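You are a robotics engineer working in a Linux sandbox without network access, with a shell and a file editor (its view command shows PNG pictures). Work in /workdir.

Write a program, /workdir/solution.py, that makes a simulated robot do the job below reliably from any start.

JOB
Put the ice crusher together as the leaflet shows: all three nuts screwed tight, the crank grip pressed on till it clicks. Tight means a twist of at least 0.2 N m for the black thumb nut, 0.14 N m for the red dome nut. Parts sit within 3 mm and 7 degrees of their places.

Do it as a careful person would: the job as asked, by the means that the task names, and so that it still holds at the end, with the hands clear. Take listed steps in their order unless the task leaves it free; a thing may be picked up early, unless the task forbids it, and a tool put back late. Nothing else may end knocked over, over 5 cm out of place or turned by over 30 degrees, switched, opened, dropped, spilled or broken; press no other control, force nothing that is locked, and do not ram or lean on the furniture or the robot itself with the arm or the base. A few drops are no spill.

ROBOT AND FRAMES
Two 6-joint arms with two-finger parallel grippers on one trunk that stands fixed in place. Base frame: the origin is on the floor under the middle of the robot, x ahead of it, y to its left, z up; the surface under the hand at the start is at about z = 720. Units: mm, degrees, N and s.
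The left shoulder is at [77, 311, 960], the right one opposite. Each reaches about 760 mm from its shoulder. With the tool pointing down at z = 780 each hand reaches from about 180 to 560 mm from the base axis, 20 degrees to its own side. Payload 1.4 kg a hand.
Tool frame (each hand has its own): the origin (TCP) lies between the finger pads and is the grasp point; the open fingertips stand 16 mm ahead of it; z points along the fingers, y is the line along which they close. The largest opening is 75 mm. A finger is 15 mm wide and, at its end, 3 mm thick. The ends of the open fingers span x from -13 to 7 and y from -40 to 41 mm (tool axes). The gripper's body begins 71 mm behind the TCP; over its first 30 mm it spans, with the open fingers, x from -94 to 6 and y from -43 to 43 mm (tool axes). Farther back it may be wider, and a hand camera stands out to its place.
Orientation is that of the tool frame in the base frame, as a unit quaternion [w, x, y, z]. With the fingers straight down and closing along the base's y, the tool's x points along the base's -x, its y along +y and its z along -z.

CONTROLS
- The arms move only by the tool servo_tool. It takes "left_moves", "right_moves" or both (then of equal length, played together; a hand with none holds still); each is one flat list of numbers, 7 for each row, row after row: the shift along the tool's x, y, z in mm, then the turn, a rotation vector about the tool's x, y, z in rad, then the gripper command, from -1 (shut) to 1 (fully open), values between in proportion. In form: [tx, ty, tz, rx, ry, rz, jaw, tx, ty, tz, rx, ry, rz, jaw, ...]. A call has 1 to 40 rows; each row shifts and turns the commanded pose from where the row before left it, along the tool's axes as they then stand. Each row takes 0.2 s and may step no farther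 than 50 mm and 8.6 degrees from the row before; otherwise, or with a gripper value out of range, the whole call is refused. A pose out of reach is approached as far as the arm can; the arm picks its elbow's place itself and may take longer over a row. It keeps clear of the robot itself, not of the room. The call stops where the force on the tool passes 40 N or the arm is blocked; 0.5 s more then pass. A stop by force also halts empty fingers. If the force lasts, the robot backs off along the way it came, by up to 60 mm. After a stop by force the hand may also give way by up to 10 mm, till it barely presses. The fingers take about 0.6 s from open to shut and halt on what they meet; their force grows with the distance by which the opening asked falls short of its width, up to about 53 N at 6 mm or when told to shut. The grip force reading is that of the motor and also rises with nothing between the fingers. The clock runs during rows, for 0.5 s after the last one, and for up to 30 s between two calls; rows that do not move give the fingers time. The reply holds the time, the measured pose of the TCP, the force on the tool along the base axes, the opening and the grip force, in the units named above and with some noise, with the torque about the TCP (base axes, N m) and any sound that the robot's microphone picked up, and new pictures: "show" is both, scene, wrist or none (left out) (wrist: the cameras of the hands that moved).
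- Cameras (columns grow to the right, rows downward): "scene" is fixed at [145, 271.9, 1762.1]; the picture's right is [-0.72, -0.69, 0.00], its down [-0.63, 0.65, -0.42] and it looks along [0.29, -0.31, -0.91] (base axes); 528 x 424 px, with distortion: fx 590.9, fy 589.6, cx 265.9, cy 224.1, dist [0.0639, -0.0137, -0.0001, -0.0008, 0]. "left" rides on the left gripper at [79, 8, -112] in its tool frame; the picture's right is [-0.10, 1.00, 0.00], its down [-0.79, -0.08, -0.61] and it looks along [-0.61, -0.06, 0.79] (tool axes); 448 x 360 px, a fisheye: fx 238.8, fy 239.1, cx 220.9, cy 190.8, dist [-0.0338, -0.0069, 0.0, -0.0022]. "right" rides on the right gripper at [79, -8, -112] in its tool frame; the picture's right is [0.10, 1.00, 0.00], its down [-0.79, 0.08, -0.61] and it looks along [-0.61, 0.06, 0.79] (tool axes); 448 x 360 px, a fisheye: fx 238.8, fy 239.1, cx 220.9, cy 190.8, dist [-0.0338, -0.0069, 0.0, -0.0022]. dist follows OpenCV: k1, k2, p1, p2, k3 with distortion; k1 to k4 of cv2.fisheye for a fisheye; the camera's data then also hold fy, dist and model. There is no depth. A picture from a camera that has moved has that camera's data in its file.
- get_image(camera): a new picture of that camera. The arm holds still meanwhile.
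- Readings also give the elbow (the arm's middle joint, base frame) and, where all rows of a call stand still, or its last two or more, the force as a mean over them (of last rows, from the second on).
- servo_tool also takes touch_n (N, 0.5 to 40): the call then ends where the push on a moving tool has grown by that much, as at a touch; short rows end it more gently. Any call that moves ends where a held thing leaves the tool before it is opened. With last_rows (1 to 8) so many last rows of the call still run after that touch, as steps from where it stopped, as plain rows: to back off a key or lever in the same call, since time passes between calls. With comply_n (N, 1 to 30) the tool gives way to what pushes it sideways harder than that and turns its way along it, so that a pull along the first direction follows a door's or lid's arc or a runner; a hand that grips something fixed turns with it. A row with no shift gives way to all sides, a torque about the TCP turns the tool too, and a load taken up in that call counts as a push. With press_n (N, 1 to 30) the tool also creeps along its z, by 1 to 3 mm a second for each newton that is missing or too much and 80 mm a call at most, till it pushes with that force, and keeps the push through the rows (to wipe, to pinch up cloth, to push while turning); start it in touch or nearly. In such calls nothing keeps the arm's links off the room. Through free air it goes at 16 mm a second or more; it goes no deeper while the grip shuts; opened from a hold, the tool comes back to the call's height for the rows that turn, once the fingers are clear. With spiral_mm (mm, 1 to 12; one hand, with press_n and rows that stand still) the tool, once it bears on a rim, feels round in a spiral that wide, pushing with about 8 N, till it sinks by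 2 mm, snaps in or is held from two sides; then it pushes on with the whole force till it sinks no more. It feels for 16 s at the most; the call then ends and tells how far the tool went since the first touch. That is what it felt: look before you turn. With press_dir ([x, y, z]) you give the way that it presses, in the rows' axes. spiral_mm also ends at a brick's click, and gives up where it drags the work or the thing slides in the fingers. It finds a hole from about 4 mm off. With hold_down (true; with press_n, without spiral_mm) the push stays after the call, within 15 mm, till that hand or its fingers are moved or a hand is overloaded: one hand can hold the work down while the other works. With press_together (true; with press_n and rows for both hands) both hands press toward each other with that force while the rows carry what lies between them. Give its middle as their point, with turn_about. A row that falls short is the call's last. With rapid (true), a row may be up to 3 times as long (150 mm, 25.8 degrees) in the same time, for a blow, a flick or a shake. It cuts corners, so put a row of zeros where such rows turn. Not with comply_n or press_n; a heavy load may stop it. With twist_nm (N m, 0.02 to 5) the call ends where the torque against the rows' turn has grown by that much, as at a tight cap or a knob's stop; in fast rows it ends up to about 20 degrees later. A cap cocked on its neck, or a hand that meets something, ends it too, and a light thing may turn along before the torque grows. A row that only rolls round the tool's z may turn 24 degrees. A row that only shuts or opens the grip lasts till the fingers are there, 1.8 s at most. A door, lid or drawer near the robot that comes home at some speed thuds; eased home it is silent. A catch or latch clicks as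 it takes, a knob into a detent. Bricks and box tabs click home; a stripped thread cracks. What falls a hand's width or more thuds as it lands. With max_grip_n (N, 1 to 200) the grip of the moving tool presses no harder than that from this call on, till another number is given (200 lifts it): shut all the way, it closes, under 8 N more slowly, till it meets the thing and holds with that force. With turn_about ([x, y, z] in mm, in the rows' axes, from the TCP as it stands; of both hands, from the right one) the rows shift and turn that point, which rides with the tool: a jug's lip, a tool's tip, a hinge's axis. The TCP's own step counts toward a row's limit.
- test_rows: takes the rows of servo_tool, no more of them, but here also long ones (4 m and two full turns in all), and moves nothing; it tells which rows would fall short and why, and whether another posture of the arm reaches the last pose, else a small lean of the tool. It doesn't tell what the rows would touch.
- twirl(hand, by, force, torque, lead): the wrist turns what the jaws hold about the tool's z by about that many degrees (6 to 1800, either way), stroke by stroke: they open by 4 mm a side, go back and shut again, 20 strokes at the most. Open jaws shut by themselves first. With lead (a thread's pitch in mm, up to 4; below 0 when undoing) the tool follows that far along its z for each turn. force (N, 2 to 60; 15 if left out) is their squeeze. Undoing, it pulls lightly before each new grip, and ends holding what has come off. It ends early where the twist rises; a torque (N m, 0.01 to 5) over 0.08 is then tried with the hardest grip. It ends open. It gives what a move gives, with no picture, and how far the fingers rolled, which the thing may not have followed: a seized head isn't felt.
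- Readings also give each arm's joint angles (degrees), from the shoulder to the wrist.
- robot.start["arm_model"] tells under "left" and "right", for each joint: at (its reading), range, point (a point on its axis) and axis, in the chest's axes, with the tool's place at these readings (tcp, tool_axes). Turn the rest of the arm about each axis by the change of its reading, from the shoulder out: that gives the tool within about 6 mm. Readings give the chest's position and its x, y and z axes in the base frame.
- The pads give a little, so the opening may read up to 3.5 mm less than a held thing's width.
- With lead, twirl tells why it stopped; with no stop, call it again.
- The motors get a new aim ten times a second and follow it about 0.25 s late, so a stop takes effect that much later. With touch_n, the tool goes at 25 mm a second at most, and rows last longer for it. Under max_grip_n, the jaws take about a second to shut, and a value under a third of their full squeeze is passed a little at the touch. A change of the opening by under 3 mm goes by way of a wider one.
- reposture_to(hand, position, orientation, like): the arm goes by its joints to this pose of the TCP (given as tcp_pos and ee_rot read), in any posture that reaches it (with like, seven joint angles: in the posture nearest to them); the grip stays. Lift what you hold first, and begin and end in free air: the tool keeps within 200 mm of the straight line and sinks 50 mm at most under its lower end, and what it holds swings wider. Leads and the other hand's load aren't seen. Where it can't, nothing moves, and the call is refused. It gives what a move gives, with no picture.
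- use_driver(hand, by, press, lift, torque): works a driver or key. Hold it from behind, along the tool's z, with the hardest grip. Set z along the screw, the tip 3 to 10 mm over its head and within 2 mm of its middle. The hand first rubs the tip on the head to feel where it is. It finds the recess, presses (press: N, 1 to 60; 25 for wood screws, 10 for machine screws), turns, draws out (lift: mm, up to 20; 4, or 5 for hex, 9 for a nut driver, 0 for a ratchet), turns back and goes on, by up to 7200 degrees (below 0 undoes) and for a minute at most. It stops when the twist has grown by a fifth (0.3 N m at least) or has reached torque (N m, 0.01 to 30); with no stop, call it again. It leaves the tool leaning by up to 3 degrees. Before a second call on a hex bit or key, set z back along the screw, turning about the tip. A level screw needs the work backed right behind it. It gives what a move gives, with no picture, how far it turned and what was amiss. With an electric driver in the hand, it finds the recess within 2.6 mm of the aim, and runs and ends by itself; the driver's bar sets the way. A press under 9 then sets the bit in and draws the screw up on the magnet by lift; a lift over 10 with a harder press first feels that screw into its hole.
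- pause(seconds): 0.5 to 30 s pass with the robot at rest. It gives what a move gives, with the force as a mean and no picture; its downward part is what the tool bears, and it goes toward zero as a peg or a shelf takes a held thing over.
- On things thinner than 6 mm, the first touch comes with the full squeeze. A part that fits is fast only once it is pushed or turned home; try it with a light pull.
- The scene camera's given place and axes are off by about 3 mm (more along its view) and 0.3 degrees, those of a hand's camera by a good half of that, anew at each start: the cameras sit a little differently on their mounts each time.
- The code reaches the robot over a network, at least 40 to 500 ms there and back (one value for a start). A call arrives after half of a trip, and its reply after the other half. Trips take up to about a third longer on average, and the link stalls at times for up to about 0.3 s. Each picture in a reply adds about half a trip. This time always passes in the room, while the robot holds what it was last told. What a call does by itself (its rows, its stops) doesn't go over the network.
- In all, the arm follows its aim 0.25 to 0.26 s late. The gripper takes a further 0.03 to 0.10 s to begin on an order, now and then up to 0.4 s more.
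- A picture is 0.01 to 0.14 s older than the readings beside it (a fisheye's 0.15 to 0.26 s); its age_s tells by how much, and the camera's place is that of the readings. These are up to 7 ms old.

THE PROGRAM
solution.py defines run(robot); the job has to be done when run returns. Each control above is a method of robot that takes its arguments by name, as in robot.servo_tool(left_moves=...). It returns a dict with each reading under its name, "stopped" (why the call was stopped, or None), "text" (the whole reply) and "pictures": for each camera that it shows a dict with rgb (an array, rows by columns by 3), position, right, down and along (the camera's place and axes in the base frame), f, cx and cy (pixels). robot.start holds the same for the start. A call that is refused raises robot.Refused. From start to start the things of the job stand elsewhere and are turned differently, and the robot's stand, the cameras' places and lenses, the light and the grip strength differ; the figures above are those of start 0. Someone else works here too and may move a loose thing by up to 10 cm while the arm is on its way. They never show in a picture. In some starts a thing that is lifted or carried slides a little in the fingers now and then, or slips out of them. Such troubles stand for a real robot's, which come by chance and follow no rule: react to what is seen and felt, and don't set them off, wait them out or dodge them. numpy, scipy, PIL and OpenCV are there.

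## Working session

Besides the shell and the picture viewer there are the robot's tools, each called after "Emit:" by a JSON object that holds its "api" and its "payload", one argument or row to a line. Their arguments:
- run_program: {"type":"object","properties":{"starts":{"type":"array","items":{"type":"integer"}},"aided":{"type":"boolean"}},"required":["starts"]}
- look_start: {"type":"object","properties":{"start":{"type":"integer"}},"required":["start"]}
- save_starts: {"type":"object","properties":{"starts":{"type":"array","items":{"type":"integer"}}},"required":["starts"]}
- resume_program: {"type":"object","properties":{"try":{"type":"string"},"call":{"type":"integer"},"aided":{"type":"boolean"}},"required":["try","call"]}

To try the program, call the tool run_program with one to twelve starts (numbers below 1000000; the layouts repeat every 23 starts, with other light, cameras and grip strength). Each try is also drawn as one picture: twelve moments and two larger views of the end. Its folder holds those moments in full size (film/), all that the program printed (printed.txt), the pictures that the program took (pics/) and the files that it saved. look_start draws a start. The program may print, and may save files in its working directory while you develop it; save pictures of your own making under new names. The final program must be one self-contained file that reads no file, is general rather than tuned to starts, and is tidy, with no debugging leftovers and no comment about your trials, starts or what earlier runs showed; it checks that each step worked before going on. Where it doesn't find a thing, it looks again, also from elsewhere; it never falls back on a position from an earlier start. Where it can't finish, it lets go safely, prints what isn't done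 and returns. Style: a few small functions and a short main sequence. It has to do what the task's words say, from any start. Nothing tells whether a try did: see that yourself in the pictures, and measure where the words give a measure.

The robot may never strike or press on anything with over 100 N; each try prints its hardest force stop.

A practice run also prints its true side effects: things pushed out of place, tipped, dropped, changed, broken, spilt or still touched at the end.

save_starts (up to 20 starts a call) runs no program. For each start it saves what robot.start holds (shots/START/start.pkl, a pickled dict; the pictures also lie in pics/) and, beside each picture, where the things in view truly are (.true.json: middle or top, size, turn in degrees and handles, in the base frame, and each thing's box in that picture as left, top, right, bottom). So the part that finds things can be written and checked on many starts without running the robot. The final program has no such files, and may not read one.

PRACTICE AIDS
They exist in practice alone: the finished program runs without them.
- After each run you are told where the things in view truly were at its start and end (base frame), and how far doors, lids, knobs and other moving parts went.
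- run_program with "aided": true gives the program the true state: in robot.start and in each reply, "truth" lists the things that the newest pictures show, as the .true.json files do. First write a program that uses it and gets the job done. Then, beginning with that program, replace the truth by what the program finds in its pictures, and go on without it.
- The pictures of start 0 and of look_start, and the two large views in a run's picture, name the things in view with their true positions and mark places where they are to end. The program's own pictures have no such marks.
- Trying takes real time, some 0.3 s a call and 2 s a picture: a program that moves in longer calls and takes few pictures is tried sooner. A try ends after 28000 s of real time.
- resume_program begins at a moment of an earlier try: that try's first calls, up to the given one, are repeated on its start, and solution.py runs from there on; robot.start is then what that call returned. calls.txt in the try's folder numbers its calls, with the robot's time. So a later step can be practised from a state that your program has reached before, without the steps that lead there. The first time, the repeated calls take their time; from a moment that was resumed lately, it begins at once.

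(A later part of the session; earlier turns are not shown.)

```bash
cd /workdir; cat src/00_head.py src/10_solids.py src/20_parts.py
```

```text
"""Puts the ice crusher together in the leaflet's order.

The motors' readings are some degrees off, so every pose that matters is measured: models of the parts are
fitted to the edges in the pictures, together with the cameras' own poses.  Units: mm, degrees, N.
"""
import itertools
import re

import cv2
import numpy as np
from scipy import ndimage
from scipy.spatial import ConvexHull
from scipy.spatial.transform import Rotation

DEG = np.pi / 180
UP = np.array([0., 0., 1.])


class Setback(Exception):
    """A step did not work out."""


# ---------------------------------------------------------------- poses (4 x 4 matrices)

def pose(position=(0, 0, 0), turn=np.eye(3)):
    T = np.eye(4)
    T[:3, :3], T[:3, 3] = turn, position
    return T


def shift(x=0., y=0., z=0.):
    return pose((x, y, z))


def spin(axis, degrees):
    """A turn about axis 0, 1 or 2."""
    T, (i, j) = np.eye(4), ((1, 2), (2, 0), (0, 1))[axis]
    T[i, i] = T[j, j] = np.cos(degrees * DEG)
    T[j, i] = np.sin(degrees * DEG)
    T[i, j] = -T[j, i]
    return T


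def inv(T):
    return pose(-T[:3, :3].T @ T[:3, 3], T[:3, :3].T)


def moved(T, points):
    return points @ T[:3, :3].T + T[:3, 3]


def from_twist(v):
    """The pose of a shift (mm) and a rotation vector (degrees)."""
    return pose(v[:3], cv2.Rodrigues(np.asarray(v[3:], float) * DEG)[0])


def to_twist(T):
    return np.r_[T[:3, 3], Rotation.from_matrix(T[:3, :3]).as_rotvec() / DEG]


def unit(v):
    return v / (np.linalg.norm(v, axis=-1, keepdims=True) + 1e-12)


def tilt_of(T):
    return np.arccos(np.clip(T[2, 2], -1, 1)) / DEG


def heading(v):
    return np.arctan2(v[1], v[0]) / DEG


def wrap(degrees, period=360):
    return (degrees + period / 2) % period - period / 2


def firmness(*sigmas):
    """The information matrix of six standard deviations."""
    return np.diag(1 / np.array(sigmas, float) ** 2)


# ---------------------------------------------------------------- shapes

# How each material looks from above and from the side.
LOOKS = {'wood': ((150, 125, 95), (115, 90, 60)), 'mat': ((76, 87, 95), (115, 88, 55)),
         'red': ((150, 48, 48), (100, 26, 26)), 'blue': ((42, 62, 160), (24, 34, 105)),
         'white': ((185, 185, 185), (128, 130, 130)), 'black': ((50, 50, 52), (24, 24, 25)),
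         'brass': ((150, 112, 30), (95, 68, 16)), 'steel': ((175, 178, 186), (84, 85, 92)),
         'thread': ((175, 178, 186), (135, 137, 143)), 'hole': ((35, 35, 35), (35, 35, 35)),
         'hand': ((48, 48, 50), (40, 40, 42)), 'paper': ((165, 162, 160), (150, 148, 146))}


class Lathe:
    """A solid of revolution; its outline (radius, height) runs outward, upward and back."""

    def __init__(self, look, outline, at=(0, 0)):
        self.look, self.at, self.outline = look, np.array([*at, 0.]), np.array(outline, float)
        self.start, self.run = self.outline[:-1], np.diff(self.outline, axis=0)
        self.normal = unit(np.c_[self.run[:, 1], -self.run[:, 0]])

    def hit(self, eye, rays):
        """Distance and surface normal at which each ray from the eye enters."""
        e, (nr, nz) = eye - self.at, self.normal.T
        c, dz = (self.normal * self.start).sum(1) - nz * e[2], nz * rays[:, 2:]
        A = nr ** 2 * (rays[:, :2] ** 2).sum(1, keepdims=True) - dz ** 2
        B = nr ** 2 * (rays[:, :2] @ e[:2])[:, None] + c * dz
        root = np.sqrt(np.maximum(B * B - A * (nr ** 2 * (e[:2] @ e[:2]) - c ** 2), 0))
        t = (-B - np.where(nr < 0, -root, root)) / (A + 1e-15)
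        x, y, z = (e[k] + t * rays[:, k:k + 1] for k in range(3))
        r, z = np.sqrt(x * x + y * y) - self.start[:, 0], z - self.start[:, 1]
        along = (r * self.run[:, 0] + z * self.run[:, 1]) / (self.run ** 2).sum(1)
        t = np.where((along >= 0) & (along <= 1) & (abs(r * nr + z * nz) < .05) & (t > 0), t, np.inf)
        k = np.arange(len(rays)), t.argmin(1)
        return t[k], np.c_[unit(np.c_[x[k], y[k]]) * nr[k[1], None], nz[k[1]]]

    def edges(self, eye, gap):
        """Points and tangents along the rims and the flanks' outlines."""
        points, tangents, e = [], [], eye - self.at
        for r, z in np.unique(self.outline[self.outline[:, 0] > 0], axis=0):
            a = np.linspace(0, 2 * np.pi, int(np.clip(2 * np.pi * r / gap, 8, 90)), endpoint=False)
            points.append(np.c_[r * np.cos(a), r * np.sin(a), 0 * a + z])
            tangents.append(np.c_[-np.sin(a), np.cos(a), 0 * a])
        for (r, z), (dr, dz), (nr, nz) in zip(self.start, self.run, self.normal):
            cos = (r - nz / nr * (e[2] - z)) / np.hypot(*e[:2]) if dz > 0 else 2
            for a in np.arctan2(e[1], e[0]) + np.array([-1, 1]) * np.arccos(cos) if abs(cos) < 1 else ():
                out = np.array([np.cos(a), np.sin(a), 0])
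                s = spaced(np.hypot(dr, dz), gap)
                points.append((r + s * dr) * out + (z + s * dz) * UP)
                tangents.append(0 * s + unit(dr * out + dz * UP))
        return np.vstack(points) + self.at, np.vstack(tangents)

    def skin(self, gap):
        """Points on the surface."""
        rims = np.vstack([self.outline] + [a + spaced(np.hypot(*d), gap) * d for a, d in zip(self.start, self.run)
                                           if np.hypot(*d) > 1.5 * gap])
        turns = [np.linspace(0, 2 * np.pi, int(2 * np.pi * r / gap) + 4, endpoint=False) for r, _ in rims]
        return np.vstack([np.c_[r * np.cos(a), r * np.sin(a), 0 * a + z] for (r, z), a in zip(rims, turns)]) + self.at


class Hull:
    """A convex solid, given by its corners."""

    def __init__(self, look, corners):
        hull = ConvexHull(np.array(corners, float))
        self.look, self.planes = look, np.unique(hull.equations.round(6), axis=0)
        self.corners = hull.points[hull.vertices]
        self.faces, normals = hull.points[hull.simplices], hull.equations[:, :3]
        self.lines = [np.delete(self.faces[i], k, 0) for i, near in enumerate(hull.neighbors)
                      for k, j in enumerate(near) if j > i and normals[i] @ normals[j] < .995]

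    def hit(self, eye, rays):
        slope = rays @ self.planes[:, :3].T + 1e-12
        t = -(self.planes[:, :3] @ eye + self.planes[:, 3]) / slope
        enter, leave = np.where(slope < 0, t, -np.inf), np.where(slope > 0, t, np.inf).min(1)
        first = enter.max(1)
        return np.where((first < leave) & (first > 0), first, np.inf), self.planes[enter.argmax(1), :3]

    def edges(self, eye, gap):
        points = [a + spaced(np.linalg.norm(b - a), gap) * (b - a) for a, b in self.lines]
        return np.vstack(points), np.vstack([0 * p + unit(b - a) for p, (a, b) in zip(points, self.lines)])

    def skin(self, gap):
        points = []
        for face in self.faces:
            n = int(np.linalg.norm(face - face[[1, 2, 0]], axis=1).max() / gap) + 1
            i, j = np.triu_indices(n + 1)
            points.append(np.c_[i, j - i, n - j] / n @ face)
        points = np.vstack(points)
        return points[np.unique((points / gap).round(), axis=0, return_index=True)[1]]

    def distance(self, points):
        """How far points lie outside (a little less off the corners)."""
        return (points @ self.planes[:, :3].T + self.planes[:, 3]).max(-1)


def spaced(length, gap):
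    n = int(np.clip(length / gap, 1, 60))
    return (np.arange(n)[:, None] + .5) / n


def box(look, x, y, z):
    return Hull(look, list(itertools.product(x, y, z)))


def prism(look, sides, across, z, at=(0, 0), phase=0):
    """A regular prism, so much across its flats, with a corner at the angle phase."""
    a, r = (np.arange(sides) * 360 / sides + phase) * DEG, across / 2 / np.cos(np.pi / sides)
    return Hull(look, [(at[0] + r * np.cos(t), at[1] + r * np.sin(t), h) for t in a for h in z])


def tube(look, inner, outer, low, high, at=(0, 0)):
    bore = [(inner, low)] if inner else []
    return Lathe(look, [(inner, low), (outer, low), (outer, high), (inner, high)] + bore, at)


class Body:
    """A frame, maybe with a shape, that hangs from a parent; belief and info are the prior on its local pose."""

    def __init__(self, name, solids=(), local=np.eye(4), parent=None, info=None, gap=4):
        self.name = name
        self.reshape(solids, gap)
        self.put(local, parent, info)

    def reshape(self, solids, gap=7):
        self.solids = list(solids)
        self.skin = np.vstack([s.skin(gap) for s in solids] or [np.zeros((1, 3))])
        self.middle = (self.skin.min(0) + self.skin.max(0)) / 2
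        self.radius = np.linalg.norm(self.skin - self.middle, axis=1).max() + 4

    def put(self, local, parent=None, info=None):
        self.local, self.belief, self.parent, self.info = local, local, parent, info

    @property
    def T(self):
        return self.local if self.parent is None else self.parent.T @ self.local

    def chain(self):
        return [self] + (self.parent.chain() if self.parent else [])


def cast(bodies, eye, rays):
    """What the rays meet: distance, index of the body (-1 for none) and the colour to expect."""
    depth, index = np.full(len(rays), np.inf), np.full(len(rays), -1)
    colour = np.tile(np.array(LOOKS['wood'][0], float), (len(rays), 1))
    for i, body in enumerate(bodies):
        T = body.T
        centre = moved(T, body.middle) - eye
        near = np.flatnonzero(centre @ centre - np.maximum(rays @ centre, 0) ** 2 < body.radius ** 2)
        for solid in body.solids if len(near) else ():
            t, normal = solid.hit(moved(inv(T), eye), rays[near] @ T[:3, :3])
            first = t < depth[near]
            top, side = np.array(LOOKS[solid.look], float)
            depth[near[first]], index[near[first]] = t[first], i
            colour[near[first]] = side + np.clip(normal[first] @ T[2, :3], 0, 1)[:, None] * (top - side)
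    return depth, index, colour


# ---------------------------------------------------------------- the parts, each with its foot at the origin

TABLE, BOARD = 720, 729                 # heights
STUD, PIN = 78.2, 63                    # from the shaft to a stud and to the crank's pin
SIDES = (-1, 1)


def hole(radius, top, at=(0, 0)):
    return tube('hole', 0, radius, top - 1, top + .05, at)


def wings(look, low, high):
    return [solid for s in SIDES for solid in (box(look, (32 * s, 91.3 * s), (-12, 12), (low, high)),
                                               hole(3.3, high, (s * STUD, 0)))]


def post(x):
    return [tube('steel', 0, 9, 13, 111.7, (x, 0)), tube('steel', 0, 2.8, 111.7, 133, (x, 0)),
            tube('thread', 0, 2.8, 133, 146.5, (x, 0))]


SHAPES = {
    'board': [box('mat', (-298, 298), (-147.5, 147.5), (0, 9))],
    'stand': [box('red', (-99.3, 99.3), (-59.3, 59.3), (0, 14.5)), tube('black', 27, 29.5, 14.5, 21.6),
              *post(-STUD), *post(STUD)],
    'cup': [Lathe('steel', [(0, 0), (25, 0), (28.9, 68.3), (25.7, 68.3), (22, 3), (0, 3)]), hole(22, 3)],
    'housing': [tube('red', 29.8, 34.1, 0, 33.8), tube('red', 0, 10, 0, 6), box('red', (-31, 31), (-4, 4), (0, 5.5)),
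                tube('steel', 0, 4, 6, 116), tube('thread', 0, 3, 116, 125.5), *wings('red', 22, 33.8)],
    'bush': [tube('brass', 0, 10, 0, 11.7), hole(4, 11.7)],
    'ring': [tube('steel', 23.3, 29.4, 0, 39)],
    'rotor': [Lathe('steel', [(0, 0), (16, 0), (16, 20), (9.5, 27), (9.6, 87.5), (0, 87.5)]),
              prism('steel', 6, 13.6, (87.5, 97.7), phase=30), hole(4.1, 97.7)],
    'hopper': [Lathe('white', [(30.3, 0), (34, 0), (34, 11.2), (42.7, 35.4), (42.7, 49.5), (39, 49.5), (39, 35.4),
                               (30.3, 11.2), (30.3, 0)]), *wings('white', 0, 11.2)],
    'lid': [Lathe('blue', [(0, 0), (38, 0), (38, 4.7), (44, 4.7), (44, 8.6), (16.8, 8.6), (16.8, 23.7), (0, 23.7)]),
            hole(10.3, 23.7)],
    'crank': [tube('steel', 0, 12.2, 0, 9.3), prism('hole', 6, 13.8, (8.3, 9.35), phase=30),
              box('steel', (10, 70.8), (-5.7, 5.7), (2, 8.2)), tube('steel', 0, 2.4, 8.2, 21, (PIN, 0))],
    'nut': [tube('black', 0, 12.5, 0, 14.6), hole(3.1, 14.6)],
    'dome': [Lathe('red', [(0, 0), (12.2, 0), (12.2, 14.8), (8.1, 18.3), (0, 20)])],
    'grip': [Lathe('black', [(0, 0), (7.4, 0), (7.4, 11), (11.1, 19.3), (11.1, 31), (6, 33.3), (0, 33.8)])],
}


def finger(s):
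    """The three convex pieces of a finger whose pad lies at y = 0."""
    tip = [(6.8, 0, 13.7), (6.8, 2.3, 13.7), (.4, 0, 15.8), (.4, 2.3, 15.8), (-8, 0, 12)]
    waist = [(-28.7, .4, -14), (-28.7, 2.4, -14), (6.8, 0, -12.8), (6.8, 7.2, -12.8)]
    knee = [(-44, 1.8, -31), (-44, 6, -31), (-44, 1.8, -70), (-44, 24.3, -70), (-44, 20, -51.6)]
    front = [(8.7, 21, -51.6), (8.7, 24.3, -70), (8.7, 2, -70)]
    heel = [(-94, 2, -57), (-94, 2, -70), (-94, 20, -70), (-94, 20, -60)]
    return [Hull('hand', np.array(c) * [1, s, 1]) for c in (tip + waist, waist + knee + front, knee + heel)]


def hand_body(s):
    """Palm, motors and camera of the left (1) or right (-1) hand."""
    camera = [(x, 8 * s + y, z) for y in (-15, 15) for x, z in ((65, -118), (88, -100), (104, -121), (81, -139))]
    return [box('hand', (-96, 8), (-46, 46), (-86, -63)), prism('hand', 8, 64, (-150, -86), (-44, 0)),
            prism('hand', 8, 160, (-230, -150), (-44, 0)), box('hand', (-14, 85), (8 * s - 5, 8 * s + 5), (-140, -126)),
            Hull('hand', camera)]
```

```bash
cd /workdir; cat src/30_vision.py
```

```text
# ---------------------------------------------------------------- fitting models to pictures

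def camera_pose(picture):
    u, _, v = np.linalg.svd(np.c_[picture['right'], picture['down'], picture['along']])
    return pose(picture['position'], u @ v)


class View:
    """A picture, the Body that took it and the bodies that may be seen in it."""

    def __init__(self, picture, camera, bodies=()):
        self.camera, self.bodies = camera, list(bodies)
        self.focal, self.centre = np.array([picture['f'], picture['fy']]), np.array([picture['cx'], picture['cy']])
        self.dist, self.fisheye = np.array(picture['dist']), picture['model'] == 'fisheye'
        rgb = np.asarray(picture['rgb'], np.float32)
        lit = ndimage.binary_fill_holes(cv2.blur(rgb.max(2), (3, 3)) > 9) if self.fisheye else np.ones(rgb.shape[:2])
        self.usable = cv2.erode(np.uint8(lit), np.ones((7, 7)), borderValue=0) > 0
        self.rgb = rgb * np.float32(90 / np.median(rgb.mean(2)[self.usable]))
        self.soft = cv2.GaussianBlur(self.rgb, (0, 0), 1.2)

    def bend(self, a):
        """The lens: from the angle off its axis (fisheye) or that angle's tangent to the picture's radius."""
        k = self.dist[:4] if self.fisheye else self.dist[[0, 1, 4]]
        return a * np.polyval([*k[::-1], 1], np.minimum(a, 1.3) ** 2)

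    def project(self, points):
        X = moved(inv(self.camera.T), points)
        r = np.hypot(X[..., 0], X[..., 1]) + 1e-9
        a = np.arctan2(r, X[..., 2]) if self.fisheye else r / np.maximum(X[..., 2], 1)
        return X[..., :2] * (self.bend(a) / r)[..., None] * self.focal + self.centre

    def rays(self, pixels):
        xy = (pixels - self.centre) / self.focal
        a = r = np.linalg.norm(xy, axis=-1, keepdims=True) + 1e-9
        for _ in range(6):
            a = a * r / self.bend(a)
        a = a if self.fisheye else np.arctan(a)
        return np.concatenate([xy / r * np.sin(a), np.cos(a)], -1) @ self.camera.T[:3, :3].T

    def holds(self, pixels):
        return lookup(np.float32(self.usable), pixels) > .5

    def slopes(self, points):
        """Pixels per mm of each point's shift along the base axes."""
        return (self.project(points[:, None] + .01 * np.eye(3)) - self.project(points)[:, None]).swapaxes(1, 2) / .01


def lookup(image, pixels):
    """The image's values at pixels of any shape."""
    flat = np.float32(pixels).reshape(-1, 2)
    if not len(flat):
        return np.zeros(pixels.shape[:-1] + image.shape[2:])
    padded = np.pad(flat, ((0, -len(flat) % 512), (0, 0))).reshape(-1, 512, 2)
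    values = cv2.remap(image, padded, None, cv2.INTER_LINEAR).reshape(-1, *image.shape[2:])
    return values[:len(flat)].reshape(pixels.shape[:-1] + image.shape[2:])


class Outline:
    """The points of some bodies at which a view should show a step in colour."""

    def __init__(self, view, bodies, gap=3.5):
        self.view, self.bodies = view, bodies
        eye, points, tangents, owner = view.camera.T[:3, 3], [], [], []
        for i, body in enumerate(bodies):
            T = body.T
            spacing = gap * max(np.linalg.norm(moved(T, body.middle) - eye), 110) / view.focal[0]
            for solid in body.solids:
                p, t = solid.edges(moved(inv(T), eye), spacing)
                points.append(moved(T, p))
                tangents.append(t @ T[:3, :3].T)
                owner.append(np.full(len(p), i))
        points, tangents, owner = np.vstack(points), np.vstack(tangents), np.concatenate(owner)
        pixels = view.project(points)
        inside = view.holds(pixels)
        points, tangents, owner, pixels = points[inside], tangents[inside], owner[inside], pixels[inside]
        normals = unit(view.project(points + .1 * tangents) - pixels)[:, ::-1] * [1, -1]
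        scene = list(bodies) + [b for b in view.bodies if b not in bodies]
        depth, index, colour = cast(scene, eye, view.rays(np.vstack([pixels + .5 * normals, pixels - .5 * normals])))
        n, reach = len(points), np.linalg.norm(points - eye, axis=1)
        gone = depth.reshape(2, n) - reach
        touches = (index.reshape(2, n) == owner) & (gone < 8)
        hidden = (gone < -np.where(index.reshape(2, n) == owner, 7, 1.5)).any(0)
        keep = touches.any(0) & ~hidden & (np.linalg.norm(colour[:n] - colour[n:], axis=1) > 18)
        self.points, self.pixels, self.normals, self.owner = points[keep], pixels[keep], normals[keep], owner[keep]
        self.colours = colour.reshape(2, n, 3)[:, keep]
        self.local = self.points.copy()
        for i, body in enumerate(bodies):
            self.local[self.owner == i] = moved(inv(body.T), self.points[self.owner == i])

    def search(self, reach):
        """Finds the steps in colour of the expected kind within reach pixels across each point."""
        s = np.arange(-reach - 1.5, reach + 1.6, .5)
        line = self.pixels[:, None] + s[:, None] * self.normals[:, None]
        aside = self.normals[:, None, ::-1] * [1, -1]
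        rgb = sum(lookup(self.view.rgb, line + k * aside) for k in (-1, 0, 1)) / 3
        rise, step = (rgb[:, 4:] - rgb[:, :-4]), (self.colours[0] - self.colours[1])[:, None]
        along = (rise * unit(step)).sum(2)
        astray = np.sqrt(np.maximum((rise ** 2).sum(2) - along ** 2, 0))
        before, peak, after = along[:, :-2], along[:, 1:-1], along[:, 2:]
        worth = np.clip((peak - .6 * astray[:, 1:-1] - 3) / (.3 * np.linalg.norm(step, axis=2) + 8), 0, 1)
        worth *= (peak > before) & (peak >= after) & self.view.holds(line[:, 3:-3])
        offset = s[3:-3] + .25 * (before - after) / np.minimum(before - 2 * peak + after, -1e-6) * (worth > 0)
        best = np.argsort(-worth * np.exp(-.5 * (offset / reach) ** 2), axis=1)[:, :4]
        self.worth, self.offset = np.take_along_axis(worth, best, 1), np.take_along_axis(offset, best, 1)
        return self

    def misfit(self, sigma):
        """For each point: how far the edge lies across it (pixels), and how sure that is."""
        for i, body in enumerate(self.bodies):
            self.points[self.owner == i] = moved(body.T, self.local[self.owner == i])
        gap = self.offset - ((self.view.project(self.points) - self.pixels) * self.normals).sum(1, keepdims=True)
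        weight = self.worth * np.exp(-.5 * (gap / sigma) ** 2)
        total = weight.sum(1)
        return (weight * gap).sum(1) / (total + 1e-9), total / (total + .25) * self.worth.max(1, initial=0)

    def flow(self, free):
        """Pixels that each point moves for each mm and degree of each free body's pose."""
        slope = self.view.slopes(self.points)
        J, seer = np.zeros((len(slope), 2, 6 * len(free))), self.view.camera.chain()
        for k, body in enumerate(free):
            sign = np.array([body in b.chain() for b in self.bodies])[self.owner] - 1. * (body in seer)
            if sign.any():
                T = body.T
                lever = np.cross(self.points[:, None] - T[:3, 3], slope) * DEG
                J[..., 6 * k:6 * k + 6] = sign[:, None, None] * np.dstack([slope @ T[:3, :3], lever @ T[:3, :3]])
        return J

    def likeness(self, pixels, pick=slice(None)):
        """How well the picture shows the picked points' steps in colour at other pixels (0 to 1), coarsely."""
        rise = lookup(self.view.soft, pixels + 2 * self.normals[pick]) - lookup(self.view.soft, pixels - 2 * self.normals[pick])
        step = np.float32(self.colours[0, pick] - self.colours[1, pick])
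        along = np.einsum('...ij,ij->...i', rise, unit(step))
        astray = np.sqrt(np.maximum(np.einsum('...j,...j->...', rise, rise) - along ** 2, 0))
        return np.clip((along - .6 * astray) / (.5 * np.linalg.norm(step, axis=1) + 10), 0, 1)


def sweep(views, body, targets=None):
    """Tries poses all over a body's prior and leaves it at the best: the start for a fit from far off."""
    outlines = [Outline(v, [b for b in v.bodies if b.solids and (targets is None or b in targets)], 5) for v in views]
    spread = np.linalg.cholesky(np.linalg.inv(body.info))
    picks = [slice(0, None, len(o.points) // 300 + 1) for o in outlines]
    flows = [o.flow([body])[pick] @ spread for o, pick in zip(outlines, picks)]
    stack = np.vstack(flows).reshape(-1, 6)
    if len(stack) < 20:
        return
    _, sizes, ways = np.linalg.svd(stack / np.sqrt(len(stack) / 2), full_matrices=False)
    steps = [np.linspace(-2.7, 2.7, 2 * int(min(size * 1.1, 10)) + 1) * (size * 1.1 >= 1) for size in sizes[:4]]
    tries = np.array(list(itertools.product(*steps)))
    tries = tries[np.linalg.norm(tries, axis=1) < 3.2] @ ways[:4]
    score = sum(o.likeness(o.pixels[pick] + np.einsum('nij,kj->kni', flow, tries), pick).sum(1)
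                for o, pick, flow in zip(outlines, picks, flows))
    body.local = body.local @ from_twist(spread @ tries[np.argmax(score * (1 - .015 * (tries ** 2).sum(1)))])


def fit(views, free, targets=None, reaches=(6, 3)):
    """Moves the free bodies till the targets' outlines lie on the pictures' edges; gives the information gained."""
    for reach in reaches:
        seen = [(v, [b for b in v.bodies if b.solids and (targets is None or b in targets)]) for v in views]
        outlines = [Outline(view, bodies).search(reach) for view, bodies in seen if bodies]
        slopes = [np.einsum('ni,nij->nj', o.normals, o.flow(free)) for o in outlines]
        for sigma in np.geomspace(reach / 2, max(reach / 5, .7), 6):
            H, g = np.zeros((6 * len(free),) * 2), np.zeros(6 * len(free))
            for outline, J in zip(outlines, slopes):
                gap, weight = outline.misfit(sigma)
                weight = weight / (1 + .3 * sigma ** 2)
                H, g = H + J.T * weight @ J, g + J.T @ (weight * gap)
            gained = H.copy()
            for k, body in enumerate(free):
                own = slice(6 * k, 6 * k + 6)
                H[own, own] += body.info
                g[own] -= body.info @ to_twist(inv(body.belief) @ body.local)
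            for body, step in zip(free, np.linalg.solve(H, g).reshape(-1, 6)):
                body.local = body.local @ from_twist(step)
    return gained


def support(views, body):
    """The share of a body's expected edges that the views show, and the number of points behind that."""
    sure = np.concatenate([Outline(view, [body]).search(2).misfit(.8)[1] for view in views] + [[]])
    return sure.sum() / (.8 * len(sure) + 1e-9), len(sure)
```

```bash
cd /workdir; cat src/40_arm.py
```

```text
# ---------------------------------------------------------------- the arms

LOWEST, HIGHEST = np.array([-130, -80, 28, -82, -80, -110.]), np.array([130, 112, 168, 83, 80, 110.])
JERK = np.array([.25, .3, .45, .3, .3, .3])          # the least that a stuck joint moves when it breaks loose
STIFF = np.array([1.4, 1.4, 1.4, .175, .175, .175])  # N m for each degree by which a joint trails its command
FOREARM, ELBOW_BEND = np.hypot(60, 245), np.arctan2(60, 245)


def forward(q):
    """The tool's pose in the shoulder's frame."""
    return (spin(2, q[0]) @ shift(20) @ spin(1, q[1]) @ shift(z=264) @ spin(1, q[2]) @ shift(-60, 0, 245)
            @ spin(1, q[3]) @ shift(z=74) @ spin(0, -q[4]) @ spin(2, q[5]) @ shift(44, 0, 166.35))


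def backward(T):
    """The joint angles for a pose in the shoulder's frame; the elbow is straight if it is too far."""
    wrist = moved(T, np.array([-44, 0, -166.35]))
    M = spin(2, -heading(wrist)) @ T
    lean = np.arctan2(M[0, 2], M[2, 2]) % (2 * np.pi)
    r, z = np.hypot(*wrist[:2]) - 20 - 74 * np.sin(lean), wrist[2] - 74 * np.cos(lean)
    bend = np.arccos(np.clip((r * r + z * z - 264 ** 2 - FOREARM ** 2) / (2 * 264 * FOREARM), -1, 1))
    upper = np.arctan2(r, z) - np.arctan2(FOREARM * np.sin(bend), 264 + FOREARM * np.cos(bend))
    return np.array([heading(wrist) * DEG, upper, bend + ELBOW_BEND, lean - upper - bend - ELBOW_BEND,
                     np.arcsin(np.clip(M[1, 2], -1, 1)), np.arctan2(M[1, 0], M[1, 1])]) / DEG


def leeway(q):
    """How far the joints are from their limits."""
    return min((q - LOWEST).min(), (HIGHEST - q).min())


def strain(q):
    """How far each joint's command must lead for the hand to lift with 1 N."""
    return np.array([forward(q + d)[2, 3] - forward(q)[2, 3] for d in .1 * np.eye(6)]) / (100 * DEG) / STIFF


def aimed(yaw, pitch):
    """A tool that points down, with its fingers swung ahead by the pitch, toward the heading yaw."""
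    return spin(2, yaw) @ spin(1, 180 - pitch)


class Kinematics:
    """Links an arm's readings to its true pose, and learns their errors from the pictures (a Kalman filter).

    The errors: offsets of the joints, of the shoulder and of the tool, and a rest that fades as the arm moves on.
    """
    REST = np.array([1.5, 1.5, 1.5, .3, .3, .3])

    def __init__(self, sign):
        self.shoulder, self.error = shift(60, 300 * sign, 960), np.zeros(24)
        self.last = np.array([0, 35, 90, 45, 0, 0.])
        self.spread = np.diag(np.r_[1, 1, 1, 3, 2.5, 1.5, [12] * 3, [.7] * 3, [1.5] * 3, [.5] * 3, self.REST] ** 2)
        self.learn(self.last, self.shoulder @ forward(self.last), firmness(7, 7, 7, 99, 99, 99))

    def pose_at(self, q, error=None):
        e = self.error if error is None else error
        return self.shoulder @ from_twist(e[6:12]) @ forward(q + e[:6]) @ from_twist(e[12:18] + e[18:])

    def joints_for(self, T):
        return backward(self.ends[0] @ T @ self.ends[1]) - self.error[:6]

    def slopes(self, q):
        back = inv(self.pose_at(q))
        return np.array([to_twist(back @ self.pose_at(q, self.error + d)) for d in .01 * np.eye(24)]).T / .01

    def expect(self, q):
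        """The true pose to expect at these joints, and how firmly."""
        keep = np.r_[np.ones(18), np.full(6, np.exp(-np.linalg.norm(q - self.last) / 30 - .1))]
        self.error, self.last = self.error * keep, q
        self.spread = self.spread * np.outer(keep, keep) + np.diag((1 - keep ** 2) * np.tile(self.REST, 4) ** 2)
        J = self.slopes(q)
        return self.pose_at(q), np.linalg.inv(J @ self.spread @ J.T)

    def learn(self, q, T, gained):
        """Takes in the best guess of the true pose at these joints, and the information that a picture added."""
        J = self.slopes(q)
        cross = self.spread @ J.T
        for _ in range(2):
            self.error = self.error + cross @ np.linalg.solve(J @ cross, to_twist(inv(self.pose_at(q)) @ T))
        self.spread = self.spread - cross @ np.linalg.solve(np.eye(6) + gained @ J @ cross, gained) @ cross.T
        self.ends = inv(self.shoulder @ from_twist(self.error[6:12])), inv(from_twist(self.error[12:18] + self.error[18:]))


class Arm:
    """One arm with its gripper and camera; its moves make up for the joints' friction."""

    def __init__(self, robot, side):
        self.robot, self.side, self.sign = robot, side, 1 if side == 'left' else -1
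        self.model, self.jaw, self.load = Kinematics(self.sign), 1, None
        self.hand, self.hulls = Body('hand'), hand_body(self.sign)
        self.palm = Body('palm', [box('hand', (-94, 8), (-70, 70), (-100, -63))], parent=self.hand, gap=30)
        self.fingers = [Body('finger', finger(s), parent=self.hand, gap=30) for s in SIDES]
        self.friction, self.sag = np.array([.3, 1.15, .78, .75, .63, .45]), np.zeros(6)
        self.weight = 0
        self.read(robot.start)
        mount = inv(self.model.shoulder @ forward(self.q)) @ camera_pose(robot.start['pictures'][side])
        self.camera = Body('camera', local=mount, parent=self.hand, info=firmness(1.5, 1.5, 1.5, .01, .01, .01))
        self.command, self.mount = self.q, mount

    def read(self, reply):
        turn = Rotation.from_quat(np.roll(reply[self.side + '_ee_rot'], -1)).as_matrix()
        self.q = backward(inv(self.model.shoulder) @ pose(reply[self.side + '_tcp_pos'], turn))
        self.reply, self.force, self.width = reply, np.array(reply[self.side + '_contact_force']), reply[self.side + '_width']
        self.hand.put(self.model.pose_at(self.q))
        for s, body in zip(SIDES, self.fingers):
            body.local = shift(y=s * self.width / 2)

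    def rows(self, commands):
        """The rows that take the commanded pose through these joint angles."""
        rows, here = [], forward(self.command)
        for there in map(forward, commands):
            step = to_twist(inv(here) @ there)
            count = int(max(np.linalg.norm(step[:3]) / 49, np.linalg.norm(step[3:]) / 8.5)) + 1
            for k in range(count):
                back = from_twist(step * -k / count)[:3, :3]
                rows.append([*back @ step[:3] / count, *step[3:] * DEG / count, self.jaw])
            here = there
        return np.array(rows)

    def send(self, commands, **options):
        rows = self.rows(commands)
        for k in range(0, len(rows), 40):
            self.read(self.robot.servo_tool(**{self.side + '_moves': rows[k:k + 40].ravel().tolist()}, **options))
            cut = self.reply['stopped'] or 'out of reach' in self.reply['text']
            if cut:
                break
        self.command = self.q if cut else commands[-1]
        return not cut

    def neutral(self, q):
        """The command that holds the joints at q with friction to spare on both sides."""
        return q + self.sag + (self.weight * strain(q) if self.weight else 0)

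    def follow(self, path, rest=2, free=True, **options):
        """Moves through joint angles, one row each, with the command ahead of each joint by its friction."""
        commands, way, at, start = [], np.zeros(6), self.q, self.q
        for q in path:
            moves = abs(q - at) > .08
            way, at = np.where(moves, np.sign(q - at), way), np.where(moves, q, at)
            commands.append(self.neutral(at) + way * self.friction)
        done = self.send(commands + commands[-1:] * rest, **options)
        if done and free:
            short = np.clip(at - self.q, -.8, .8) * (way != 0)
            short = np.where(abs(self.q - start) > .15, short, way * np.maximum(abs(short) - JERK, 0))
            self.sag = np.clip(.95 * self.sag + .25 * short, -.7, .7)
            self.friction = np.clip(self.friction + .2 * way * short, .15, 1.8)
        return done

    def line(self, T, pace=20):
        """Joint angles along the straight way to a pose, so many mm a row."""
        here = self.hand.T
        step = to_twist(inv(here) @ T)
        count = int(max(np.linalg.norm(step[:3]) / pace, np.linalg.norm(step[3:]) / 7)) + 1
        return [self.model.joints_for(here @ from_twist(step * k / count)) for k in range(1, count + 1)]

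    def go(self, T, pace=20, within=np.inf, **options):
        """Moves straight to a pose, and corrects till the tool is within so many mm of it."""
        done = self.follow(self.line(T, pace), **options)
        for _ in range(3):
            if done and np.linalg.norm((inv(T) @ self.hand.T)[:3, 3]) > within:
                goal = self.model.joints_for(T)
                done = self.follow([np.where(abs(goal - self.q) > .6 * JERK, goal, self.q)])
        return done

    def jacobian(self, point):
        """How a point that rides with the hand moves with each joint."""
        own = moved(inv(self.hand.T), point)
        return np.array([moved(self.model.pose_at(self.q + d), own) - point for d in .1 * np.eye(6)]).T / .1

    def nudge(self, points, by):
        """Shifts points of the hand sideways by the wrist alone; the other joints stay stuck, which spares their jerks."""
        joints, step = [3, 4, 5][:len(points) + 1], np.zeros(6)
        step[joints] = np.linalg.lstsq(np.vstack([self.jacobian(p)[:2, joints] for p in points]), by[:, :2].ravel())[0]
        step *= abs(step) > .11
        run_up = -.5 * np.sign(step) * (abs(step) < JERK)
        self.follow(self.q + np.vstack([run_up] * 3 * int(run_up.any()) + [np.linspace(run_up, step, 5)[1:]]))

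    def lean(self, drop, push, swing=np.zeros((4, 6))):
        """Sinks by the shoulder alone by so many mm and then pushes down, while the wrist swings by these angles."""
        spring = strain(self.q)
        down = np.array([0, -drop / (spring[1] * STIFF[1] * 1000 * DEG), 0, 0, 0, 0])
        lead = np.clip(-push * spring, -.7 * self.friction, .7 * self.friction)
        lead[1] = self.friction[1] - push * spring[1]
        way = np.linspace(0, 1, 4)[1:, None] if drop else np.ones((1, 1))
        start = self.neutral(self.q)
        self.send([*(start + way * (down + lead)), *(start + down + lead + swing)])

    def anchor(self):
        """Gives the command afresh, since a stop or many rows leave it a little unknown."""
        self.command = self.neutral(self.q)
        T = self.model.shoulder @ forward(self.command)
        turn = np.roll(Rotation.from_matrix(T[:3, :3]).as_quat(), 1)
        self.read(self.robot.reposture_to(hand=self.side, position=T[:3, 3].tolist(), orientation=turn.tolist()))

    def open_to(self, width, force=200):
        self.jaw = float(np.clip(width / 37.5 - 1, -1, 1))
        self.send([self.command], max_grip_n=force)
```

```bash
cd /workdir; cat src/50_bench.py src/60_plan.py; cat dev/harness.py dev/load.py dev/last.sh dev/mont.py dev/viz.py
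```

```text
# ---------------------------------------------------------------- what stands on the table

FLAT = firmness(2, 2, .05, .05, .05, 1)
PITCHES = (0, 15, 30, 42, 52)
FINGERTIP = np.array([(7, 0, 14.5), (0, 0, 16), (-9, 0, 12), (-28, 0, -14)])

# How each part is pinched: its width there, the pinch's distance from its axis, and heights for the fingertips.
PINCHES = {'cup': (57, 0, (48,)), 'housing': (8, 0, (62, 78)), 'bush': (20, 0, (2.5,)), 'ring': (59, 0, (26,)),
           'rotor': (19, 0, (42, 58)), 'hopper': (4, 41, (38,)), 'lid': (33.5, 0, (11,)), 'crank': (24.4, 0, (2.5,)),
           'nut': (25, 0, (3.5,)), 'dome': (24.4, 0, (3.5,)), 'grip': (22, 0, (16,)), 'stand': (18, STUD, (85,))}


def pinches(kind):
    """The hand's possible poses in the part's frame, each with its pitch."""
    _, aside, tips = PINCHES[kind]
    turns = [turn for turn in range(0, 360, 15) if kind != 'crank' or abs(wrap(turn, 180)) <= 30]
    for tip, pitch, turn, s in itertools.product(tips, PITCHES, turns, SIDES if aside else (1,)):
        drop = -moved(aimed(0, pitch), FINGERTIP)[:, 2].min()
        yield spin(2, turn) @ shift(-1.5 - pitch / 20, s * aside, tip + drop) @ aimed(0, pitch), pitch


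class Room:
    """The obstacles, as points, and how far a hand stays from them."""

    def __init__(self, bench, without=()):
        self.to_board = inv(bench.board.T)
        bodies = [b for b in bench.parts + bench.furniture if b not in without and not bench.holder(b)]
        self.points = np.vstack([moved(b.T, b.skin) for b in bodies])
        self.few = self.points[np.unique((self.points / 9).round(), axis=0, return_index=True)[1]]

    def ground(self, points):
        x, y, _ = abs(moved(self.to_board, points)).T
        return np.where((x < 303) & (y < 153), BOARD, TABLE)

    def gap(self, hulls, T, limit, rough=False):
        """The least distance, up to a limit, between anything and these (hull, offset) pairs of a hand at T."""
        corners = moved(T, np.vstack([hull.corners + offset for hull, offset in hulls]))
        points = self.few if rough else self.points
        points = points[points[:, 2] > corners[:, 2].min() - limit]
        points = moved(inv(T), points[((points > corners.min(0) - limit) & (points < corners.max(0) + limit)).all(1)])
        return min(limit, (corners[:, 2] - self.ground(corners)).min() + 3,
                   *(hull.distance(points - offset).min(initial=limit) for hull, offset in hulls))


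def hand_hulls(arm, width):
    hulls = [(hull, np.zeros(3)) for hull in arm.hulls]
    return hulls + [(hull, np.array([0, s * width / 2, 0])) for s, f in zip(SIDES, arm.fingers) for hull in f.solids]


class Bench:
    """The robot and all that it knows of the table."""

    def __init__(self, robot):
        self.robot, self.arms = robot, [Arm(robot, side) for side in ('left', 'right')]
        self.board = Body('board', SHAPES['board'], gap=50)
        self.parts, self.random = [], np.random.default_rng(0)
        leaflet = Hull('paper', [(x, y, z) for x in (-135, 305) for y, z in ((235, 0), (370, 270), (420, 270), (420, 0))])
        self.furniture = [Body('leaflet', [leaflet], parent=self.board, gap=12),
                          Body('trunk', [box('hand', (0, 125), (-200, 200), (700, 1000))], gap=12)]

    def holder(self, body):
        return next((arm for arm in self.arms if arm.hand in body.chain()), None)

    def look(self, arm, *subjects):
        """Takes a picture; measures the hand's pose from the things around it, and the subjects' poses too."""
        picture = self.robot.get_image(camera=arm.side)['pictures'][arm.side]
        arm.q = backward(inv(arm.model.shoulder) @ camera_pose(picture) @ inv(arm.mount))
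        expected, firm = arm.model.expect(arm.q)
        arm.hand.put(expected, None, firm)
        things = [self.board] + self.parts
        view = View(picture, arm.camera, things + arm.fingers + [arm.palm])
        marks = [b for b in things if not self.holder(b) and not set(b.chain()) & set(subjects)]
        sweep([view], arm.hand, marks)
        fit([view], [arm.hand], marks, (6, 3))
        for body in subjects:
            sweep([view], body, [b for b in things if body in b.chain()])
        gained = fit([view], [arm.hand, *subjects], things, (4, 2))
        arm.model.learn(arm.q, arm.hand.local, gained[:6, :6] / 4)
        return view

    def travel(self, arm, T):
        """Takes the hand to a pose by a way that keeps clear of everything."""
        room, hulls = Room(self), hand_hulls(arm, arm.width)
        if arm.load:
            hulls.append((Hull('hand', moved(inv(arm.hand.T) @ arm.load.T, arm.load.skin[::5])), np.zeros(3)))
        start, goal = arm.q, arm.model.joints_for(T)
        ends = [(q, room.gap(hulls, arm.model.pose_at(q), 25, True)) for q in (start, goal)]

        def free(q):
            wanted = min(25, *(gap - 2 + 1.5 * abs(q - end).max() for end, gap in ends))
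            return room.gap(hulls, arm.model.pose_at(q), 25, True) >= wanted

        for attempt in range(400):
            size = min(attempt / 40, 1) ** .5
            lift = self.random.uniform([-12, -40, -20, -25, -15, -30], [12, -5, 30, 25, 15, 30], (2, 6)) * size
            vias = np.clip([start + lift[0], goal + lift[1]], LOWEST, HIGHEST)
            stops = [start, *(vias if attempt else []), goal]
            if all(map(free, self.random.permutation(along(stops, 2)))):
                return arm.follow(along(stops, 6), rest=3)
        raise Setback(f'no free way for the {arm.side} hand')


def along(stops, pace):
    """Joint angles along a broken line, at most so many degrees apart."""
    return np.vstack([np.linspace(a, b, int(abs((b - a) * [1.2, 1.2, 1.2, 1, 1, .8]).max() / pace) + 2)[1:]
                      for a, b in zip(stops, stops[1:])])


# ---------------------------------------------------------------- choosing a hand and a pinch

HOVER = 45


def raised(T, by):
    return shift(z=by) @ T


def opening(kind):
    return min(75, PINCHES[kind][0] + 26)


class Chooser:
    """Rates poses of a hand by how well they are reached and how clear of things they are."""

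    def __init__(self, bench, part):
        self.room, self.known = Room(bench, [b for b in bench.parts if part in b.chain()]), {}

    def cost(self, arm, T, width, heights):
        key = arm.side, width, heights, *T[:3].round(1).ravel()
            self.known[key] = self.rate(arm, T, width, heights)

    def rate(self, arm, T, width, heights):
        joints = [arm.model.joints_for(raised(T, h)) for h in (heights[0], heights[-1])]
        free = min(map(leeway, joints))
        if free < 0:
            return np.inf
        hulls = hand_hulls(arm, width)
        gap = min(self.room.gap(hulls, raised(T, h), 12) for h in heights)
        return np.inf if gap < 2.5 else 12 / (free + 3) + 12 / gap + abs(joints[0][4:]).sum() / 60


def choose(bench, part, goals, heights):
    """The best (arm, pinch, goal) by which one pinch takes the part to one of the goals; None if there is none."""
    chooser, best, width = Chooser(bench, part), (np.inf, None), PINCHES[part.name][0]
    for arm, (pinch, pitch) in itertools.product(bench.arms, pinches(part.name)):
        cost = abs(pitch - 15) / 25 + chooser.cost(arm, part.T @ pinch, opening(part.name), (0, 20, HOVER))
        for goal in goals if cost < best[0] else ():
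            total = cost + chooser.cost(arm, goal @ pinch, min(75, width + 10), heights)
            if total < best[0]:
                best = total, (arm, pinch, goal)
    return best[1]


def turned(T, step=15):
    return [T @ spin(2, turn) for turn in range(0, 360, step)]


import sys, pickle, time, json, os
sys.path.insert(0,'/workdir/dev')
from load import *
S=load(); globals().update({k:v for k,v in S.__dict__.items() if not k.startswith('__')})
class Logged:
    def __init__(s,robot): s.r=robot; s.log=[]; s.start=robot.start; s.Refused=robot.Refused; s.n=0
    def __getattr__(s,name):
        f=getattr(s.r,name)
        def g(**kw):
            t=time.time(); rep=f(**kw); s.n+=1; s.log.append(dict(call=name,kw=kw,rep=rep,real=time.time()-t)); return rep
        return g
    def save(s): pickle.dump(s.log,open('log.pkl','wb'))
def extra(rep):
    skip = ('tcp_pos', 'ee_rot', 'contact_force', 'moment', 'width', 'grip_force', 'joint angles', 'elbow', 'chest', 'joints allow', 'time_s', 'truth')
    return [l for l in rep['text'].split('\n') if not any(k in l.split(':')[0] for k in skip)]
import viz
NAMES={'crusher stand':'stand','steel catch cup':'cup','red mill housing':'housing','brass bush':'bush','toothed ring':'ring','toothed rotor':'rotor','white hopper':'hopper','blue hopper lid':'lid','crank arm':'crank','black thumb nut':'nut','red dome nut':'dome','black crank grip':'grip','crusher parts board':'board'}
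MID=dict(stand=73.5,cup=34,housing=63,bush=6,ring=19.5,rotor=49,hopper=25,lid=12,crank=11,nut=7.5,dome=10,grip=17,board=4.5)
def truth_of(n):
    out=[]
    for k in range(n%23,40,23):
        for c in ('scene','left','right'):
            for t in json.load(open(f'/workdir/shots/{k}/pics/000_{c}.true.json'))['things']:
                if t['name'] in NAMES and not any(o['name']==t['name'] and np.allclose(o['centre'],t['centre'],atol=3) for o in out): out.append(t)
    return out
def true_pose(t):
    g=NAMES[t['name']]; return shift(*t['centre'])@spin(2,t['yaw'])@shift(-28.5*(g=='crank'),0,-MID[g])
def from_truth(bench,n=0):
    for t in truth_of(n):
        g=NAMES[t['name']]; T=true_pose(t); T[2,3]=720 if abs(T[2,3]-720)<2 else 729 if abs(T[2,3]-729)<2 else T[2,3]
        if g=='crank' and n==0: T=pickle.load(open('/workdir/tmp/hands0.pkl','rb'))['crank']
        if g=='board': bench.board.put(T,None,FLAT)
        else: bench.parts.append(Body(g,SHAPES[g],T,None,FLAT))
def part(bench,name,k=0): return [p for p in bench.parts if p.name==name][k]
def checkpoint(bench,name,**more):
    r=bench.robot
    for o in [bench]+bench.arms: o.robot=None
    pickle.dump((bench,more),open(f'ck_{name}.pkl','wb'))
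    for o in [bench]+bench.arms: o.robot=r
    print('CHECKPOINT',name,'call',r.n)
def restore(robot,run,name):
    bench,more=pickle.load(open(f'/workdir/runs/{run}/ck_{name}.pkl','rb'))
    for o in [bench]+bench.arms: o.robot=robot
    bench.more=more
    return bench
def snap(view,name,bodies=None):
    os.makedirs('ov',exist_ok=True); cv2.imwrite(f'ov/{name}.png',viz.draw(S,view,bodies,2,text=name))
def begin(robot,n=0):
    import builtins; f=open('dev.txt','w',1); sys.stdout=f; r=Logged(robot); r.n=n; return r
def tell(a,tag):
    print('%-10s t %.1f'%(tag,a.reply['time_s']),'p',a.hand.T[:3,3].round(1),'lead',(a.command-a.q).round(1),'F',a.force,'w',a.width,a.reply[a.side+'_grip_force'],a.reply['stopped'] or '',*extra(a.reply))
def truth_rel(rep,*names):
    T=rep.get('truth') or []
    for t in T:
        if NAMES.get(t['name']) in names: print('   truth',NAMES[t['name']],t['centre'],'yaw',t['yaw'],'tilt',t['tilt'],t['foot_top_z'])
import glob, types, sys, pickle, numpy as np, os
os.environ.setdefault('OMP_NUM_THREADS', '1')
np.set_printoptions(precision=2, suppress=True, linewidth=200)
def source(upto='99'):
    return ''.join(open(f).read() for f in sorted(glob.glob('/workdir/src/*.py')) if os.path.basename(f)[:2] <= upto)
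def load(upto='99'):
    S = types.ModuleType('S'); sys.modules['S'] = S
    for f in sorted(glob.glob('/workdir/src/*.py')):
        if os.path.basename(f)[:2] <= upto: exec(compile(open(f).read(), f, 'exec'), S.__dict__)
    return S
#!/bin/bash
cd /workdir; d=$(ls -d runs/* | tail -1); echo $d; cut -c1-${1:-210} $d/dev.txt | tail -${2:-200}; grep -v '^$' $d/printed.txt | tail -8
import sys, cv2, numpy as np, os
def mont(files, out='/workdir/tmp/m.png', cols=2, s=2.0, crop=None, gamma=0.8):
    ims=[]
    for f in files:
        im=cv2.imread(f) if isinstance(f,str) else f
        if crop: im=im[crop[1]:crop[3],crop[0]:crop[2]]
        im=cv2.resize(im,None,fx=s,fy=s,interpolation=cv2.INTER_CUBIC)
        im=(255*(im/255.)**gamma).astype(np.uint8)
        if isinstance(f,str): cv2.putText(im,os.path.basename(f)[:-4],(4,16),0,0.55,(0,255,255),1)
        ims.append(im)
    h=max(i.shape[0] for i in ims); w=max(i.shape[1] for i in ims)
    ims=[cv2.copyMakeBorder(i,0,h-i.shape[0],0,w-i.shape[1],0) for i in ims]
    while len(ims)%cols: ims.append(ims[0]*0)
    cv2.imwrite(out,np.vstack([np.hstack(ims[j:j+cols]) for j in range(0,len(ims),cols)]))
if __name__=='__main__':
    a=sys.argv[1:]
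    kw={}
    while '=' in a[0]:
        k,v=a.pop(0).split('='); kw[k]=eval(v) if k!='out' else v
    mont(a,**kw)
import cv2, numpy as np
def draw(S, view, bodies=None, s=3, crop=None, text='', gamma=.8, around=None, half=60):
    bodies = bodies or [b for b in view.bodies if b.solids]
    im = np.clip(view.rgb[..., ::-1], 0, 255)
    im = cv2.resize((255 * (im / 255) ** gamma).astype(np.uint8), None, fx=s, fy=s, interpolation=cv2.INTER_CUBIC)
    if bodies != 'none':
        o = S.Outline(view, bodies).search(2); gap, w = o.misfit(.8)
        for p, k in zip(o.pixels, w):
            cv2.circle(im, tuple(np.int32(np.round(((p + .5) * s - .5) * 16))), 12 if s < 4 else 18, (0, 255, 0) if k > .4 else (0, 220, 255) if k > .15 else (255, 0, 255), -1, cv2.LINE_AA, 4)
    if around is not None:
        u = view.project(np.array(around, float)[None])[0]; crop = (int(u[0] - half), int(u[1] - half), int(u[0] + half), int(u[1] + half))
    if crop:
        im = cv2.warpAffine(im, np.array([[1, 0, -round(crop[0] * s)], [0, 1, -round(crop[1] * s)]], float), (round((crop[2] - crop[0]) * s), round((crop[3] - crop[1]) * s)))
    cv2.putText(im, str(text), (4, 16), 0, .55, (0, 255, 255), 1)
    return im
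def sheet(ims, cols=3, out='/workdir/tmp/m.png'):
    h = max(i.shape[0] for i in ims); w = max(i.shape[1] for i in ims)
    ims = [cv2.copyMakeBorder(i, 0, h - i.shape[0], 0, w - i.shape[1], 0) for i in ims]
    while len(ims) % cols: ims.append(ims[0] * 0)
    cv2.imwrite(out, np.vstack([np.hstack(ims[j:j + cols]) for j in range(0, len(ims), cols)]))
```

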